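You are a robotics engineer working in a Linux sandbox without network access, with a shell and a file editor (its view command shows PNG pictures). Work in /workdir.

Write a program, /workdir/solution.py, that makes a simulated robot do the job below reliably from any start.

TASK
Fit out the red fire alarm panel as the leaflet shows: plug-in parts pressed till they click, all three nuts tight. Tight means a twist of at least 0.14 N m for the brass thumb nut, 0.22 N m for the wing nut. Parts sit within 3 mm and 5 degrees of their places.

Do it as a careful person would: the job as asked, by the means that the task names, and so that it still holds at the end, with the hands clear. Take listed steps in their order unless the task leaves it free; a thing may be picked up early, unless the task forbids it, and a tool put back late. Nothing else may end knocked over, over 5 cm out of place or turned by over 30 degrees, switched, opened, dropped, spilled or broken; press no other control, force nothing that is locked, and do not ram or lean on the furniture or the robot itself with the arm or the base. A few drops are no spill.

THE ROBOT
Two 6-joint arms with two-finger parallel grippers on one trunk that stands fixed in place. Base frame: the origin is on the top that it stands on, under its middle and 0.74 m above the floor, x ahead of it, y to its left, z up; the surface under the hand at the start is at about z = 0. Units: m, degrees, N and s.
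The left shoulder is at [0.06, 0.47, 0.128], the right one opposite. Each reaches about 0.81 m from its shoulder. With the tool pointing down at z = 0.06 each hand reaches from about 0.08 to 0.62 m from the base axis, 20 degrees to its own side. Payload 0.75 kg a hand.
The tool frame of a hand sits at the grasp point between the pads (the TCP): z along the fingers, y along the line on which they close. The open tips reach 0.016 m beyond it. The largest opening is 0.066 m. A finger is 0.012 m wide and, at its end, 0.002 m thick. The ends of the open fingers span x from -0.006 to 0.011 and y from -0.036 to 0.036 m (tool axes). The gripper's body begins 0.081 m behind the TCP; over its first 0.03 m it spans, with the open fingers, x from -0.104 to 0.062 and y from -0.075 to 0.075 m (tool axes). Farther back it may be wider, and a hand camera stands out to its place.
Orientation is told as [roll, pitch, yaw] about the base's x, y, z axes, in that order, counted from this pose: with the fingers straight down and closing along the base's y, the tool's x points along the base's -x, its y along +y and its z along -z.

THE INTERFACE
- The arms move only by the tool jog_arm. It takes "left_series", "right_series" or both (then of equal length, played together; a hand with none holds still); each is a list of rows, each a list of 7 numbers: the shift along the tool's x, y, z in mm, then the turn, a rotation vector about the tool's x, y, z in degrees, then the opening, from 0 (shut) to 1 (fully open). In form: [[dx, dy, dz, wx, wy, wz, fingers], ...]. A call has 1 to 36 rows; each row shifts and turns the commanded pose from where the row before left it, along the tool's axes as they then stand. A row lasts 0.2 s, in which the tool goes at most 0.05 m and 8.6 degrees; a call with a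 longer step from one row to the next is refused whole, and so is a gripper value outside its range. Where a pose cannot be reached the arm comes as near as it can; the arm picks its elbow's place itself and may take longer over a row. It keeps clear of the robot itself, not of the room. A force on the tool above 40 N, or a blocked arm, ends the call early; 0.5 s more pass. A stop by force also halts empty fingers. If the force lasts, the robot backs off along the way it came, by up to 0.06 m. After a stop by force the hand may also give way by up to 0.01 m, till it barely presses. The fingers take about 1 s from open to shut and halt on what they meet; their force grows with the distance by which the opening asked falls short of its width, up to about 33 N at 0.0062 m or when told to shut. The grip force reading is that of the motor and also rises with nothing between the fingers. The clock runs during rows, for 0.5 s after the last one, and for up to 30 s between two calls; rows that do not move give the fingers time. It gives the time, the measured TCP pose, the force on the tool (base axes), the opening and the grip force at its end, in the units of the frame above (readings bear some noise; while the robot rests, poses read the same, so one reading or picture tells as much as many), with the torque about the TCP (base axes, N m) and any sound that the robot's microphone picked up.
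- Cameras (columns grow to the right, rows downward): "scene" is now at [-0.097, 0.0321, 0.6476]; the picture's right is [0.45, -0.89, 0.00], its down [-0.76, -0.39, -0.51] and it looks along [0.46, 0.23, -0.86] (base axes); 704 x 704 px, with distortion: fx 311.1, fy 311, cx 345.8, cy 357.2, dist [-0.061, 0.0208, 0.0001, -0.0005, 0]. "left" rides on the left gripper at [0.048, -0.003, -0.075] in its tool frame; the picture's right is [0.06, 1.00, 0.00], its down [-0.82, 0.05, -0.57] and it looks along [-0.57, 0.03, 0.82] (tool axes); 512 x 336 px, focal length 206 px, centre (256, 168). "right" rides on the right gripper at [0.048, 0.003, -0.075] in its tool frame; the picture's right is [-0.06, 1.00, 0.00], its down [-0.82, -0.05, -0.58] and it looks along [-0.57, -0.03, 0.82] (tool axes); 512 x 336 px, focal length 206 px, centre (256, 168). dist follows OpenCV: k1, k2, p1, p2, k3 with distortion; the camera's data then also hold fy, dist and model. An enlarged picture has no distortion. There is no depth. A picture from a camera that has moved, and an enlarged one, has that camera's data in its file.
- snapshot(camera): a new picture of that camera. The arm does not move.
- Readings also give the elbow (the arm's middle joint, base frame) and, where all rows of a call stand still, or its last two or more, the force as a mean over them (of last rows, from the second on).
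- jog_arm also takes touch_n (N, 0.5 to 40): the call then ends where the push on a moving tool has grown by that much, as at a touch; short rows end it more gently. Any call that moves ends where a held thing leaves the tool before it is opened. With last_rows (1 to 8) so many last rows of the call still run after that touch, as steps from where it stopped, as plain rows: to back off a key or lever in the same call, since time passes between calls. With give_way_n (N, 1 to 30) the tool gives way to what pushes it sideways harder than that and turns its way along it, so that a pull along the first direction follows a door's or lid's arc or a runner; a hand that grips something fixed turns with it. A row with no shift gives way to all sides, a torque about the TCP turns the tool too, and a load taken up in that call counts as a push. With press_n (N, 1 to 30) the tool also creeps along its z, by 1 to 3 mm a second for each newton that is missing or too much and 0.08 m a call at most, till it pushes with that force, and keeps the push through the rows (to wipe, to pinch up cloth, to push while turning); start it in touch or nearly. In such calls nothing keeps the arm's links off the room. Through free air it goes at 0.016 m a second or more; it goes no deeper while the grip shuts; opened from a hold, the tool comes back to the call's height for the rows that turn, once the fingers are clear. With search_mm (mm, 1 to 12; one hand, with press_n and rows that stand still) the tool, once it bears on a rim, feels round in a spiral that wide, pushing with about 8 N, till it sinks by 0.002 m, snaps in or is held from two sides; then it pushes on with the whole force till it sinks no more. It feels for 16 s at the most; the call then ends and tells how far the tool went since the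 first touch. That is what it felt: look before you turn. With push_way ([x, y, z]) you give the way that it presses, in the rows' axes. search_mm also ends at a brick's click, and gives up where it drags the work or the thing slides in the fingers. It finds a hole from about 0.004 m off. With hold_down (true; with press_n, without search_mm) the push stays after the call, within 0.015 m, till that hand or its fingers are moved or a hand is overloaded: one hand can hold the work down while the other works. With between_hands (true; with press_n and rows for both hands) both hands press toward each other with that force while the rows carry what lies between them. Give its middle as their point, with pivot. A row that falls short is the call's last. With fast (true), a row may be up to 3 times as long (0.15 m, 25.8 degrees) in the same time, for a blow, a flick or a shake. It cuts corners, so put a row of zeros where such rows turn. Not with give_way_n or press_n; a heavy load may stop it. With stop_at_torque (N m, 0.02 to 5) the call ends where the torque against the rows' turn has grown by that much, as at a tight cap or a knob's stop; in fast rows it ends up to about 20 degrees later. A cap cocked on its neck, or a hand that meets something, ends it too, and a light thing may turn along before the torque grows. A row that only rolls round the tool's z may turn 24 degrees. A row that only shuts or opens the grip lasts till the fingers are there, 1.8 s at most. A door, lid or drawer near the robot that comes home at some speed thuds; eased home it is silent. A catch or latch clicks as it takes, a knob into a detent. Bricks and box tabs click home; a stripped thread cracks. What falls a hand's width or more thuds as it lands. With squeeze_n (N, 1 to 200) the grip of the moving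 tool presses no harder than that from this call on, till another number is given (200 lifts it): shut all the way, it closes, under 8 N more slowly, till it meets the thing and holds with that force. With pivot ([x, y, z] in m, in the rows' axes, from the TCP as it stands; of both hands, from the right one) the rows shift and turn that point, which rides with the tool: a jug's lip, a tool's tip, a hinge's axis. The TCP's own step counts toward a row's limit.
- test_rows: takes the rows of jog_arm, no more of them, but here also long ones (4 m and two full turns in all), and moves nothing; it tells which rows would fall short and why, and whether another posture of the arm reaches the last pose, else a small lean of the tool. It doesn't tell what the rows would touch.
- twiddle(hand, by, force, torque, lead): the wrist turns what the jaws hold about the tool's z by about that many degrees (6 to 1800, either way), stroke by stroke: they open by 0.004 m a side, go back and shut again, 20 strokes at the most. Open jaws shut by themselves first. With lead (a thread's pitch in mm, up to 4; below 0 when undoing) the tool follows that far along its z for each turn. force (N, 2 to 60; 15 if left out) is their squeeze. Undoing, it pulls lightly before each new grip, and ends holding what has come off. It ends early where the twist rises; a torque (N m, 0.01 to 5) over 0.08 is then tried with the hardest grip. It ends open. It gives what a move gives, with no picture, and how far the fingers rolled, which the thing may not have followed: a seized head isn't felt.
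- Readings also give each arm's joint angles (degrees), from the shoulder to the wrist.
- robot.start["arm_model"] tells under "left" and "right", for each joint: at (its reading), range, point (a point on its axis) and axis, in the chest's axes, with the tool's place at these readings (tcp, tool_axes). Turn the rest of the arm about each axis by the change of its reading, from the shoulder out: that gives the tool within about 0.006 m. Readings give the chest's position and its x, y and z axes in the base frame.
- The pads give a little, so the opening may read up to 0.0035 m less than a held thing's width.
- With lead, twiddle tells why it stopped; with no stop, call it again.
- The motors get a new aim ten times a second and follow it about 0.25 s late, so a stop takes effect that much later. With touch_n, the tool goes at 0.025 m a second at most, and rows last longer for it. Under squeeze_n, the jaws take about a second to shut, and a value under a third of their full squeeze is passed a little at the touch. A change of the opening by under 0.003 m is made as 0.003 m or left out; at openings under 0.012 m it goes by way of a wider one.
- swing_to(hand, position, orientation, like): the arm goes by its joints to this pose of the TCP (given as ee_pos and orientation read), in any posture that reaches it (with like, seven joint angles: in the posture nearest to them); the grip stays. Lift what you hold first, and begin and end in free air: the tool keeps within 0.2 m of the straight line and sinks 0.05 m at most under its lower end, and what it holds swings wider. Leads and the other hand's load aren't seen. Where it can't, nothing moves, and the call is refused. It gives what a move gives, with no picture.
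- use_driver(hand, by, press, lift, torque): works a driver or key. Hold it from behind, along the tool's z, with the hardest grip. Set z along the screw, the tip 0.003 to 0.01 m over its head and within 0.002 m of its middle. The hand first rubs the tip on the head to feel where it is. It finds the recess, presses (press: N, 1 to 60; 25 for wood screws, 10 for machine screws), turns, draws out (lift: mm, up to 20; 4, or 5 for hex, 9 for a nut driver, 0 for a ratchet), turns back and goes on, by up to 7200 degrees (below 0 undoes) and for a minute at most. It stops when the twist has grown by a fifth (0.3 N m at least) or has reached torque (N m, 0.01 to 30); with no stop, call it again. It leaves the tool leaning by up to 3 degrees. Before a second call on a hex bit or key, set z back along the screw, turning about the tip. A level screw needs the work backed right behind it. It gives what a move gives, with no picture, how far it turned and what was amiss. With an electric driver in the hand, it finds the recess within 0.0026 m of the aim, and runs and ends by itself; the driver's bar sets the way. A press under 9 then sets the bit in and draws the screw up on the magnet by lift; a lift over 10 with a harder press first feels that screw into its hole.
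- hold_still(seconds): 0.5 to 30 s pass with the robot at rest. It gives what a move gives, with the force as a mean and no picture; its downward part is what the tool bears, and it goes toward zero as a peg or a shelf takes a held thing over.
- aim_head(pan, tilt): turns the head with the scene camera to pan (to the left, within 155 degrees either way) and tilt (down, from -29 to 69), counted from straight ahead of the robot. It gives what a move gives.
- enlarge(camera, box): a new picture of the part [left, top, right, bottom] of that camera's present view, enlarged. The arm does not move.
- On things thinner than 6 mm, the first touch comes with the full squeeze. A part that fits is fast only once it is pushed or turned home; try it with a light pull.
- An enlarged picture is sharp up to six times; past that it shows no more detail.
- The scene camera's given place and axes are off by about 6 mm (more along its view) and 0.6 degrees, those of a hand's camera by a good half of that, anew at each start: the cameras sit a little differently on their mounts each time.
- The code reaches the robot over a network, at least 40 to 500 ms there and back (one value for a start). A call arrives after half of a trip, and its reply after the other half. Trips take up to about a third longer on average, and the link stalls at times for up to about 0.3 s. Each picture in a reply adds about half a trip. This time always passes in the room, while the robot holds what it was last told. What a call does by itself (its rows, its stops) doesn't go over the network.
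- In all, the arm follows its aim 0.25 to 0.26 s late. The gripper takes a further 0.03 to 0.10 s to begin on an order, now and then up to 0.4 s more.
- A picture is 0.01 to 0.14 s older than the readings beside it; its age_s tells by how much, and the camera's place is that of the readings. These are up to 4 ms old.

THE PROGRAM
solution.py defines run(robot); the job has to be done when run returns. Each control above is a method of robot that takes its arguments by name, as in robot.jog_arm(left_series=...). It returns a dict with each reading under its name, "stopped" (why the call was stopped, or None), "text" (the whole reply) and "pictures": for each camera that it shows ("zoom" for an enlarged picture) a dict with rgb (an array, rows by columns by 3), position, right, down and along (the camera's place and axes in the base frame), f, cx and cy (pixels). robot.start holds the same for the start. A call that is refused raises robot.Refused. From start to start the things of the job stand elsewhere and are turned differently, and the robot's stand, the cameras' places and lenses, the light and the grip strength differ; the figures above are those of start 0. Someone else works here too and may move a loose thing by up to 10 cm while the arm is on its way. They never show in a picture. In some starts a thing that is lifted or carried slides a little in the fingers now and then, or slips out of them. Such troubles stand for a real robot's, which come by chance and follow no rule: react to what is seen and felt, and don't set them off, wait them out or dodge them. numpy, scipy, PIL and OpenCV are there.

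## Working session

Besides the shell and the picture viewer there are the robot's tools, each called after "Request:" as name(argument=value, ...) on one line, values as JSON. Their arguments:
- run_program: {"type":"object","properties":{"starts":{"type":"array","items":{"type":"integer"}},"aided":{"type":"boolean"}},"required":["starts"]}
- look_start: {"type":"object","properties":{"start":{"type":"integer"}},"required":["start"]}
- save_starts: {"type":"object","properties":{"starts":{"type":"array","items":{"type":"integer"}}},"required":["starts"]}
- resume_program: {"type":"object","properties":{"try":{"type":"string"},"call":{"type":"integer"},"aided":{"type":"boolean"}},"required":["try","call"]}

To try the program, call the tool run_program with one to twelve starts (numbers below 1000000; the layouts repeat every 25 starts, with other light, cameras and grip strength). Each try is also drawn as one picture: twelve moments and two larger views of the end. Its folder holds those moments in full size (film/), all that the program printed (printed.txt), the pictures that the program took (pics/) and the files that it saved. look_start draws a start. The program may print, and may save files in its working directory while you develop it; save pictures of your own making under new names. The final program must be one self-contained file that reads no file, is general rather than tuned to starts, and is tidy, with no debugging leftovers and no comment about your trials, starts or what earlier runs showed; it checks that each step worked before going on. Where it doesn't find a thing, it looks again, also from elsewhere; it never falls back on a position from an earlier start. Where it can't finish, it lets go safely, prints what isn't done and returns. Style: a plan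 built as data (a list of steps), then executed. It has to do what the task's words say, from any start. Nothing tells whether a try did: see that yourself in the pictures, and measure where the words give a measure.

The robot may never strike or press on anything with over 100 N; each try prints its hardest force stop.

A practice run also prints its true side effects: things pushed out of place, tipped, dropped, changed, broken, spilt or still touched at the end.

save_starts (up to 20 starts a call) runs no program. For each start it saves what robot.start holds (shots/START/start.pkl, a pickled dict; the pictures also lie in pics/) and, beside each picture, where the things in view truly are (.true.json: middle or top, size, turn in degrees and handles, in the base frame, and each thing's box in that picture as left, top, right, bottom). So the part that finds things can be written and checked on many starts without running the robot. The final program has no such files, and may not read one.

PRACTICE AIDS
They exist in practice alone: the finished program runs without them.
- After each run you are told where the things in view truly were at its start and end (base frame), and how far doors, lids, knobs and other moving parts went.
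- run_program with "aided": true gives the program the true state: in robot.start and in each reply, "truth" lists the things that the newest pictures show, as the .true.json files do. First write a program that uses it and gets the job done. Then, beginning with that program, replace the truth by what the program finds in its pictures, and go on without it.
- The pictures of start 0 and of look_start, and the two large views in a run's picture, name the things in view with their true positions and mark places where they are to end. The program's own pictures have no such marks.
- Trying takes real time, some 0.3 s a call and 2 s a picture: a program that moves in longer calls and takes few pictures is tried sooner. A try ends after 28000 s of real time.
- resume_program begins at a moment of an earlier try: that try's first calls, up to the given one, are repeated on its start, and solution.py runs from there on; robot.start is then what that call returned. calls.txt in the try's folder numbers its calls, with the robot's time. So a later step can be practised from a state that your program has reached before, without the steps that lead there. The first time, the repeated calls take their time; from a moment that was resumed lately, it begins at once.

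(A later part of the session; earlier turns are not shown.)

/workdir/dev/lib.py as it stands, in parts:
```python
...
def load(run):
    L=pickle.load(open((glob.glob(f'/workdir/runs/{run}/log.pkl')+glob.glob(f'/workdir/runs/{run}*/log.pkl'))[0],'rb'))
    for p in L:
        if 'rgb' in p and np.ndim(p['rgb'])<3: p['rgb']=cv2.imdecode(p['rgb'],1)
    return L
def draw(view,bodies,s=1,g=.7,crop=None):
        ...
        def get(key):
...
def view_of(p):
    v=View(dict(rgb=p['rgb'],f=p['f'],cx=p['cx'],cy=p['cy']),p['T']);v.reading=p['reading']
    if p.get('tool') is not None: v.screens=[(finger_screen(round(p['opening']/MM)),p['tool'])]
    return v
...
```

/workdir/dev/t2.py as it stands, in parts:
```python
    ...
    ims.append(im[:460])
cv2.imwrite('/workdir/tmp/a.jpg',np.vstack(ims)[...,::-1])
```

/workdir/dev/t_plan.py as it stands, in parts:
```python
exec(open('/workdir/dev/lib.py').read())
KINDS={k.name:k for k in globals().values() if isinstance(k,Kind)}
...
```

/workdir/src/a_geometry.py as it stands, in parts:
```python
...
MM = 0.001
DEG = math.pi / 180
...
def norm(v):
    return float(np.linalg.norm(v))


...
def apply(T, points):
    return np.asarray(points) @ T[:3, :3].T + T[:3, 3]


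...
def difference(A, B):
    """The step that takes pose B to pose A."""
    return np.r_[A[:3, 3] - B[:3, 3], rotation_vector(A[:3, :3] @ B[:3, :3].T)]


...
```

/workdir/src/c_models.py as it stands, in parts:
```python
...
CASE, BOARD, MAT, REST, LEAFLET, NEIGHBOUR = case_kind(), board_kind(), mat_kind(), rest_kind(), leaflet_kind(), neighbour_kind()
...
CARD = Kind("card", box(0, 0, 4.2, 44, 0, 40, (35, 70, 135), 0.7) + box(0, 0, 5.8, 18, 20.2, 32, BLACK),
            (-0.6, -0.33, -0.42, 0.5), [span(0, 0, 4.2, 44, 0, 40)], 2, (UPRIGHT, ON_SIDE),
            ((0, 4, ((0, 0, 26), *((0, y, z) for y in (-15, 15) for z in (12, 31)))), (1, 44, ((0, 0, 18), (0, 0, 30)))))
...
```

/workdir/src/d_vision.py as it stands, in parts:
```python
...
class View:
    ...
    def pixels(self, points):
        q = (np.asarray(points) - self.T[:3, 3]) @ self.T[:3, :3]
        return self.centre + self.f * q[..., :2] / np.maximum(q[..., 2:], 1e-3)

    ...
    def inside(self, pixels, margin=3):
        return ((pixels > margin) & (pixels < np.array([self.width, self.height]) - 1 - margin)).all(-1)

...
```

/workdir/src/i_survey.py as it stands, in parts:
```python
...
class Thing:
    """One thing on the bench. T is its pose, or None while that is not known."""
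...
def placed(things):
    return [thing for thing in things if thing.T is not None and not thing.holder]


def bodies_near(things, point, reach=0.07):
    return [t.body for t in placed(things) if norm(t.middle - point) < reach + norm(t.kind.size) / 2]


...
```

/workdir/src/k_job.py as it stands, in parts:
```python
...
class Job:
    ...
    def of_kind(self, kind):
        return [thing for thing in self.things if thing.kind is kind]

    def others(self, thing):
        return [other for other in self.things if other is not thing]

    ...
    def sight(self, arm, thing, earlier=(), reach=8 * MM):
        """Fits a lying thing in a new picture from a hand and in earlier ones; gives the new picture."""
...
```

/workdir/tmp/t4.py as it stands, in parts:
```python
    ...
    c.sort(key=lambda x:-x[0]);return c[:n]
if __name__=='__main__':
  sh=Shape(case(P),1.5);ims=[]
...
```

```bash
cd /workdir; grep -v '^  File\|^    ' runs/014_start0/trace.txt | cut -c1-200 | awk '/STEP/{p=1} p||/cal|fing|survey/' | tr '\n' '\n' | head -90; echo; awk '/STEP 11/{p=1} p' runs/014_start4/trace.txt | grep -v '^  File\|^    ' | cut -c1-200
```

```text
 * survey
 survey #9 missing ['circuit board', 'mat', 'board rest', 'strap', 'battery', 'battery']
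  cal head 0.62 1187
  cal head 0.7 1363
  cal head 0.69 1170
  cal head 0.73 969
  cal left 0.62 1011
  cal left 0.65 1187
  cal left 0.69 1257
  cal left 0.68 1040
  cal left 0.62 891
  cal left 0.73 1114
  cal left 0.6 1249
  fingers 0.83 [-2.6  0.1 -1.2  0.2 -0.3 -0.9  0.   0.   2.4 -0.1  0.7  1.5 -2.7 -4.2 -0.2 -0.2  0.1]
  cal right 0.66 1146
  cal right 0.65 1068
  cal right 0.65 1149
  cal right 0.64 1166
  cal right 0.65 1005
  cal right 0.6 1157
  cal right 0.61 1139
  fingers 0.8 [-6.7  2.7 -1.3 -0.2 -0.2  1.   0.1 -0.5 -2.  -1.5 -4.5  5.   0.1  1.4  0.2 -0.6  0.1]
 * survey
 survey #39 missing []
STEP 0 circuit board
 route circuit board l cost 0.2 w=20 cpu 28
 * examine
   166s l n=8 d=[ -96.   198.6 -174.6] err=[ 1.   1.6  0.2 -0.3  0.1 -0.1] F=[0.5 0.7 5.3]   
  sight #40 [0.63, 0.63, 0.63] [ 0.3  0.9  0.3  0.1 -0.5  0.1] at [229.5 693.3  28.5] low 1.9
 route circuit board l cost 0.1 w=20 cpu 29
 * pick
   170s l n=4 d=[ 89.9  -2.6 -40.9] err=[ 0.4  0.6 -0.2  0.3 -0.2  0.1] F=[-6.4 -8.3 -0.6]   
  sight #42 [0.67, 0.67, 0.67] [-0.3  0.1 -0.1  0.1  0.1  0.1] at [229.1 693.4  28.4] low 1.7
   173s l n=3 d=[  0.1   0.6 -17.7] err=[ 0.8  1.1  0.4  0.2 -0.   0.1] F=[0.3 1.3 5.8]   
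  sight #43 [0.65] [ 0.2 -0.   0.   0.1  0.   0. ] at [229.3 693.4  28.5] low 1.8
   175s l n=1 d=[-0.9 -1.3 -1.4] err=[-0.3 -0.2 -0.7  0.  -0.  -0. ] F=[1.5 3.3 4.7]   
   177s l n=3 d=[  0.9   0.9 -19.6] err=[ 0.6  0.7  1.1  0.2  0.  -0.1] F=[0.5 1.5 6.3]   
   178s l n=1 d=[-0.1 -0.2 -0.3] err=[ 0.5  0.5  0.8  0.2  0.1 -0.1] F=[0.7 1.5 5.7]   
   grip 0 -> 19.1 33.0 moved [ 0.2 -0.2 -0.6 -0.2 -0.2 -0.1] 
   182s l n=5 d=[-0.2 -0.1 40.5] err=[-0.2 -0.1  0.5  0.   0.  -0. ] F=[ 1.7  0.4 -9.6]   
  held #44 [0.66] 728 [ 0.4 -0.1 -0.2  0.1  0.1 -0.1] o=19.1
 route circuit board l cost 0.0 w=20 cpu 30
 * insert
   188s l n=17 d=[ 144.2 -376.5   -4.1] err=[-1.5 -0.8  1.  -0.1 -0.2  0.1] F=[ 1.9 -0.   4.2]   
  held #45 [0.69] 729 [ 0.1 -0.  -0.1  0.2  0.1  0. ] o=19.1
  panel #45 0.66 341 [ 0.3 -0.2  0.7  0.  -0.   0.1]
   190s l n=3 d=[  2.1  -0.1 -19.1] err=[ 0.2 -0.8  0.2 -0.  -0.  -0.1] F=[ 1.4 -1.4  5.1]   
  held #46 [0.7] 729 [-0.   0.  -0.   0.  -0.1 -0. ] o=19.1
  panel #46 0.63 658 [ 0.1 -0.   0.1 -0.1 -0.1  0. ]
   192s l n=1 d=[-0.8 -0.  -0.7] err=[-0.7 -0.8 -0.4  0.1 -0.1 -0.1] F=[ 1.  -0.2  3.8]   
   194s l n=1 d=[ 0.5  1.2 -0.5] err=[-0.1  0.5 -0.5  0.   0.2 -0.2] F=[-3.5  0.   2.6]   
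   195s l n=1 d=[ 0.1 -0.3  0.8] err=[-0.2  0.2 -0.2  0.1  0.2 -0.1] F=[-9.2  5.  -1.3]   
   197s l n=3 d=[ 0.7 -0.5 -7.4] err=[ 0.6 -0.4  0.3  0.1 -0.1  0. ] F=[ 1.4 -0.8  5.4]   
   198s l n=1 d=[-1.1  0.7 -3.2] err=[-1.1  0.7 -2.9  0.1  0.   0.2] F=[ 3.3 -1.   5.3] push=3  
   200s l n=1 d=[-0.  -0.  -3.5] err=[-0.  -0.  -0.4 -0.2  0.  -0.1] F=[-0.2 -0.2 12.4] push=4  
   202s l n=1 d=[0. 0. 0.] err=[ 0. -0.  0. -0. -0. -0.] F=[ 2.4 -1.1  8.9] push=0  
   grip 27 -> 27.1 0.0 moved [-0.1 -0.  -0.2 -0.  -0.   0.2] 
   205s l n=5 d=[ 0.2 -0.7 40.6] err=[ 0.2 -0.7  0.6 -0.2  0.   0.1] F=[-0.3 -0.8 -7.9]   
STEP 11 buzzer
 route buzzer l cost 1.1 w=22 cpu 31
 * examine
   210s l n=15 d=[ -59.5 -317.5  -22.7] err=[-0.6 -1.   4.6 -0.7 -0.5  0.2] F=[-9.  16.7 -2. ]   
Traceback (most recent call last):
<run_path>.Trouble: the buzzer is not where it was


STEP 11 buzzer
 route buzzer r cost 1.1 w=22 cpu 26
   155s l n=18 d=[-153.1  503.2  222.1] err=[ 3.6  0.5  0.5  0.3 -0.3  0.1] F=[7.9 0.6 6. ]   
 * examine
   158s r n=13 d=[  86.5  253.5 -246.7] err=[-1.3 -0.3 -2.5 -0.1  0.3 -0.2] F=[2.1 0.9 5.5]   
  sight #48 [0.73, 0.73, 0.2] [ 0.6  0.5 -0.7  0.9  0.6  1.4] at [ 329.2 -197.8    7.2] low -0.9
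   marks 0.1
   marks 0.1
   marks 0.0
   marks 0.0
 route buzzer r cost 1.1 w=22 cpu 27
 * pick
   160s r n=3 d=[ 3.8 51.6 11.5] err=[ 1.4 -0.6  0.5 -0.1 -0.  -0.2] F=[-8.3 -8.5 -1.3]   
  sight #50 [0.73, 0.74, 0.73] [-0.  -0.8 -0.1 -0.9  0.1 -0.5] at [ 329.2 -198.5    7.2] low -1.0
   162s r n=4 d=[ -0.8   1.1 -28.9] err=[ 0.6  1.   0.6  0.3 -0.1  0.4] F=[2.6 1.3 5.7]   
  sight #51 [0.73] [ 0.  -0.   0.1 -0.5 -0.2 -1.3] at [ 329.2 -198.6    7.2] low -1.0
   163s r n=1 d=[-1.5 -2.1 -2. ] err=[-1.  -1.2 -1.4 -0.3  0.3 -0.1] F=[-1.4 -2.8  1.4]   
   164s r n=1 d=[0.2 1.3 0.9] err=[-0.7  0.1 -0.5 -0.2 -0.2 -0.1] F=[-7.  -8.7 -0.8]   
   165s r n=3 d=[ 1.3  0.9 -9.8] err=[ 0.5  1.   0.7 -0.1 -0.1  0.2] F=[2.2 2.6 5.1]   
   166s r n=1 d=[-0.1 -0.1 -0.3] err=[ 0.4  0.9  0.6 -0.  -0.2  0.2] F=[1.2 2.3 5.6]   
   166s r n=1 d=[-0.1 -0.2 -0.2] err=[ 0.3  0.7  0.4 -0.  -0.2  0.2] F=[1.4 2.  5. ]   
   grip 0 -> 20.5 32.0 moved [-0.1  0.3 -0.   0.1 -0.  -0.2] 
   169s r n=5 d=[-0.4 -1.  39.7] err=[-0.4 -1.  -0.3 -0.1  0.  -0.4] F=[-0.5 -0.6 -7.8]   
  held #52 [0.72] 40 [ 0.3  0.  -0.   0.   0.3  0. ] o=20.5
 route buzzer r cost 0.7 w=22 cpu 27
 * insert
   172s r n=7 d=[ 34.3 133.9   5.5] err=[-0.5 -3.3 -1.4  0.1 -0.3 -0.2] F=[ -9.6 -13.2  -2.1]   
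  held #53 [0.73] 40 [ 0.2 -0.  -0.4  0.1  0.2  0. ] o=20.5
  panel #53 0.64 537 [ 0.1 -1.9 -0.2  0.2 -0.2  0.3]
   174s r n=3 d=[  1.    1.4 -16.6] err=[ 0.3  0.1  1.9 -0.1 -0.3  0.1] F=[-0.6  0.2  4.1]   
  held #54 [0.73] 40 [ 0.1  0.  -0.3 -0.1 -0.4 -0. ] o=20.5
  panel #54 0.65 878 [ 0.1  0.   0.1  0.1 -0.1  0. ]
   175s r n=1 d=[-0.3  0.1 -1.6] err=[ 0.1  0.1  0.7 -0.   0.   0.1] F=[-3.1 -3.7  3.1]   
   176s r n=3 d=[ 0.3  1.1 -6.4] err=[ 0.4  1.2  2.3  0.3 -0.1  0.1] F=[2.8 2.5 5.5]   
   177s r n=1 d=[ 0.  -0.2 -1.4] err=[ 0.  -0.2  0.8 -0.1 -0.   0. ] F=[ 3.5  2.9 12.2] push=3  
   178s r n=2 d=[-0.1  0.3 -1.5] err=[-0.1  0.3 -0.4 -0.2  0.  -0. ] F=[ -5.7 -10.   18.2] push=10  ['snap']
   180s r n=2 d=[ 0.   0.2 -0.1] err=[ 0.   0.2 -0.5 -0.2  0.1 -0.1] F=[ -6.  -10.4  24.2] push=16  
   181s r n=2 d=[ 0.1  0.2 -0.3] err=[ 0.1  0.2 -0.8 -0.5  0.3  0.1] F=[-3.1 -5.7 32.1] push=22  
   183s r n=2 d=[-0.1 -0.1  0.1] err=[-0.1 -0.1 -0.7 -0.   0.1 -0. ] F=[ -9.9 -13.5  29.2] push=28  
   184s r n=1 d=[ 0.3 -0.5 -2.1] err=[ 0.3 -0.5 -2.8 -0.3  0.1  0.1] F=[-1.1 -2.4 35.5] push=33  
   186s r n=6 d=[0.3 0.8 1.4] err=[ 0.3  0.8  1.4 -0.2  0.3 -0. ] F=[-6.  -9.9 -6.8] push=0  
   grip 29 -> 29.4 0.0 moved [ 0.4  2.9  2.8  0.5 -0.2 -0.1] 
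   189s r n=5 d=[ 0.8  0.7 36.6] err=[ 0.8  0.7 -3.4 -0.3  0.2 -0.1] F=[-0.6 -2.  -8.4]   
STEP 7 card
 route card r cost 3.0 w=44 cpu 28
 * examine
   193s r n=13 d=[   7.1 -255.6    0. ] err=[ 1.6  1.1  0.9  0.1  0.4 -0.1] F=[11.5  6.2 -0.6]   
  sight #55 [0.3, 0.57, 0.57] [0.3 4.7 0.6 0.3 0.3 0.5] at [ 422.4 -292.2   26.5] low 6.4
 route card r cost 3.1 w=44 cpu 29
 * pick
   197s r n=14 d=[49.4 30.8  6.5] err=[ 0.3  3.7  0.4  0.5 -0.1 -0.1] F=[2.2 1.2 4.8]   
Traceback (most recent call last):
<run_path>.Trouble: the card is not where it was
```

```bash
cd /workdir; cat > dev/show.py <<'E'
"""show.py RUN idx [idx..] [RUN idx..]; idx suffix: b=before state, n=no overlay; -> tmp/a.jpg"""
exec(open('/workdir/dev/lib.py').read())
KINDS={k.name:k for k in list(globals().values()) if isinstance(k,Kind)}
def bodies(p,key):
    out=[]
    for n,T,h,g,f in p.get(key,p['before']):
        if h==p['side'] and h: out.append((KINDS[n].shape,p['tool']@g))
        elif T is not None and not h and n not in('leaflet',): out.append((KINDS[n].shape,T))
    return out
def picture(p,mode=''):
    v=view_of(p);B=[] if 'n' in mode else [b for b in bodies(p,'before' if 'b' in mode else 'after') if v.inside(v.pixels(apply(b[1],b[0].points))).any()]
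    im=draw(v,B,1);return cv2.resize(im,(512,336)) if im.shape[0]!=336 and 's' not in mode else im
if __name__=='__main__':
    ims=[]
    for a in sys.argv[1:]:
        if 'start' in a: L=load(a);continue
        i=int(a.rstrip('bns'));im=picture(L[i],a);cv2.putText(im,a+' '+L[i].get('tag',''),(4,14),0,.5,(255,255,0));ims.append(im)
    n=2 if len(ims)<5 else 3;ims+=[0*ims[0]]*(-len(ims)%n)
    cv2.imwrite('/workdir/tmp/a.jpg',np.vstack([np.hstack(ims[i:i+n]) for i in range(0,len(ims),n)])[...,::-1],[1,90])
E
python3 dev/show.py 014_start0 -1 46 014_start4 54 55 56 -1; grep -i -m3 snap runs/014_start4/calls.txt
```

```text
6 7.3 s snapshot
12 9.4 s snapshot
18 11.4 s snapshot
```

View /workdir/tmp/a.jpg

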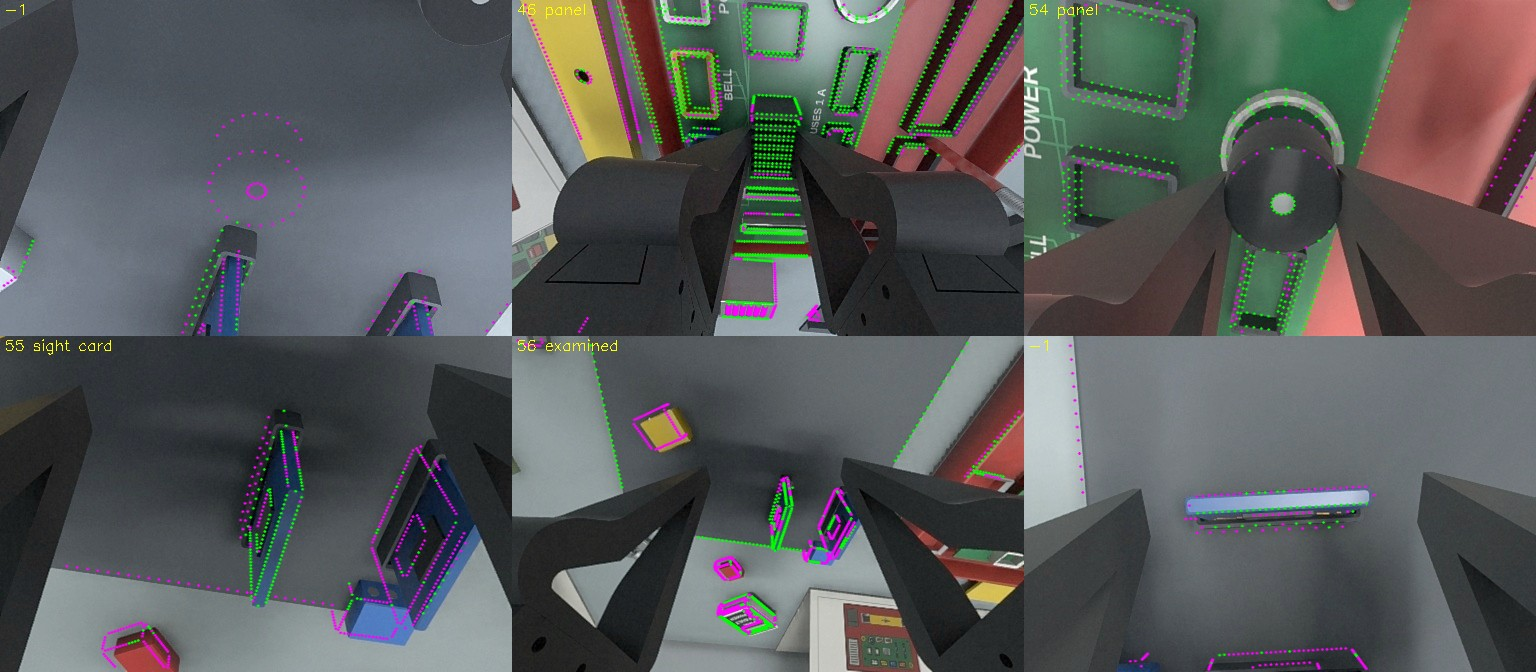

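```bash
cd /workdir; cat > dev/replay.py <<'E'
exec(open('/workdir/dev/show.py').read().split("if __name__")[0])
FITS=[];_refine=refine
def refine(*a,**k): FITS.append(_refine(*a,**k));return FITS[-1]
U=np.r_[[1000]*3,[1/DEG]*3]
class FakeArm:
    def __init__(s,p): s.p=p;s.side=p['side'];s.tool=p['tool'];s.opening=p['opening']
    def look(s,*a,**k): return view_of(s.p)
def job_at(p,key='before'):
    J=Job.__new__(Job);J.things=[];A=FakeArm(p)
    for n,T,h,g,f in p[key]:
        t=Thing(KINDS[n]);t.T,t.holder,t.grasp,t.fitted=T,(A if h else None),g,f;t.width=(p['opening'] or 0)/MM+1;J.things.append(t)
    J.case,J.board=J.of_kind(CASE)[0],J.of_kind(BOARD)[0];FITS.clear()
    return J,A
def central(J,p):
    v=view_of(p);return min([t for t in placed(J.things) if not t.fitted and t.kind not in(MAT,REST)],key=lambda t:norm(v.pixels(t.middle)-v.centre))
def out(ims,n=2):
    ims=ims+[0*ims[0]]*(-len(ims)%n);cv2.imwrite('/workdir/tmp/a.jpg',np.vstack([np.hstack(ims[i:i+n]) for i in range(0,len(ims),n)])[...,::-1],[1,90])
E
cat > dev/t1.py <<'E'
exec(open('/workdir/dev/replay.py').read())
L=load('014_start4');p=L[-1];J,A=job_at(p);t=central(J,p);T=t.T
try: J.sight(A,t)
except Trouble as e: print(e)
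for f in FITS: print(round(f.score,2),f.count,difference(f.T,T)*U)
v=view_of(p);t.T=T;oth=bodies_near(J.others(t),t.middle)
v2=view_of(L[55])
out([draw(v,[(CARD.shape,FITS[0].T)]+oth,3,crop=(760,400)),draw(v,[(CARD.shape,max(FITS,key=lambda f:f.score).T)],3,crop=(760,400)),draw(v2,[(CARD.shape,T)],2,g=.5,crop=(760,400))])
E
python3 dev/t1.py
```

```text
0.38 53 [-0.196 -0.479 -0.147  1.881  0.598  1.505]
0.29 46 [-1.424  1.038  0.293 -2.821  0.794  6.197]
0.34 73 [-1.34  -0.619 -0.83   0.557  2.966  2.316]
0.32 52 [ 4.437 -0.574 -0.874  1.185  0.71   3.778]
0.32 52 [   4.437   -0.574   -0.874    3.581    0.19  -176.211]
0.61 44 [-3.313  2.932 -0.928  0.975  2.372  0.745]
0.61 44 [  -3.313    2.932   -0.928    0.996   -0.259 -179.254]
0.26 39 [ 0.064  0.796 -0.704  2.328  1.834 11.3  ]
0.26 39 [   0.064    0.796   -0.704    1.877    2.166 -168.724]
```

View /workdir/tmp/a.jpg

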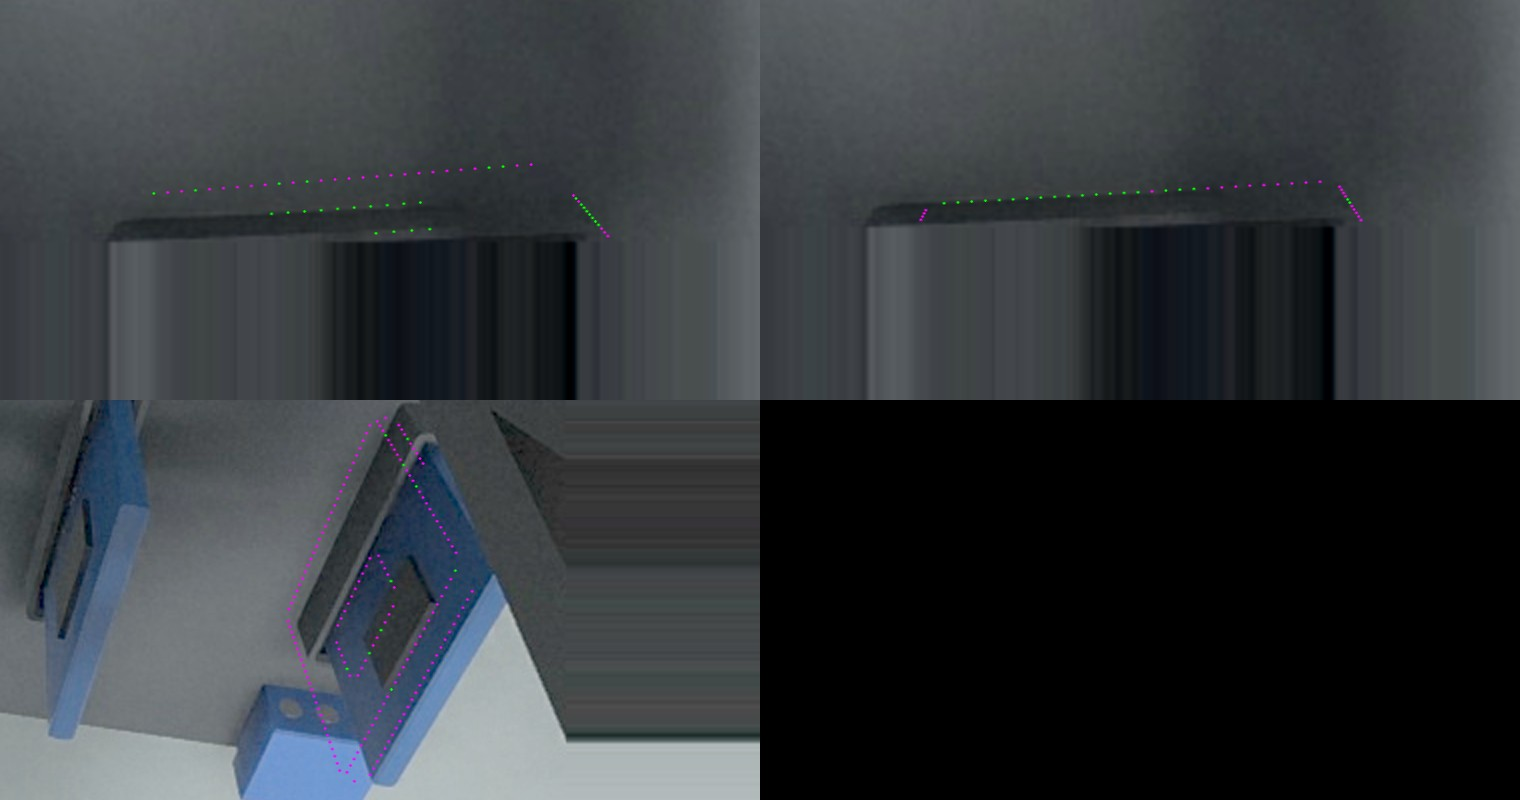

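```bash
cd /workdir && ls && wc -l src/*.py dev/*.py
```

```text
dev
pics
runs
shots
solution.py
src
start0
tmp
    88 src/a_geometry.py
   100 src/b_solids.py
   220 src/c_models.py
   273 src/d_vision.py
    46 src/e_kinematics.py
   225 src/f_arm.py
   141 src/g_calibration.py
    64 src/h_clearance.py
   230 src/i_survey.py
   254 src/j_planning.py
   317 src/k_job.py
    24 src/l_plan.py
    59 dev/base.py
    21 dev/e1.py
    12 dev/e10.py
    39 dev/e2.py
    22 dev/e3.py
    22 dev/e4.py
    37 dev/e5.py
    73 dev/e6.py
    23 dev/e7.py
    24 dev/e8.py
    49 dev/e9.py
    17 dev/fit0.py
    46 dev/helpers.py
    85 dev/lib.py
     2 dev/maps.py
    47 dev/models0.py
    17 dev/models1.py
    42 dev/models2.py
    20 dev/mont.py
    17 dev/replay.py
    19 dev/show.py
     8 dev/t1.py
    20 dev/t2.py
    20 dev/t_plan.py
    26 dev/t_survey.py
    45 dev/trace.py
  2794 total
```

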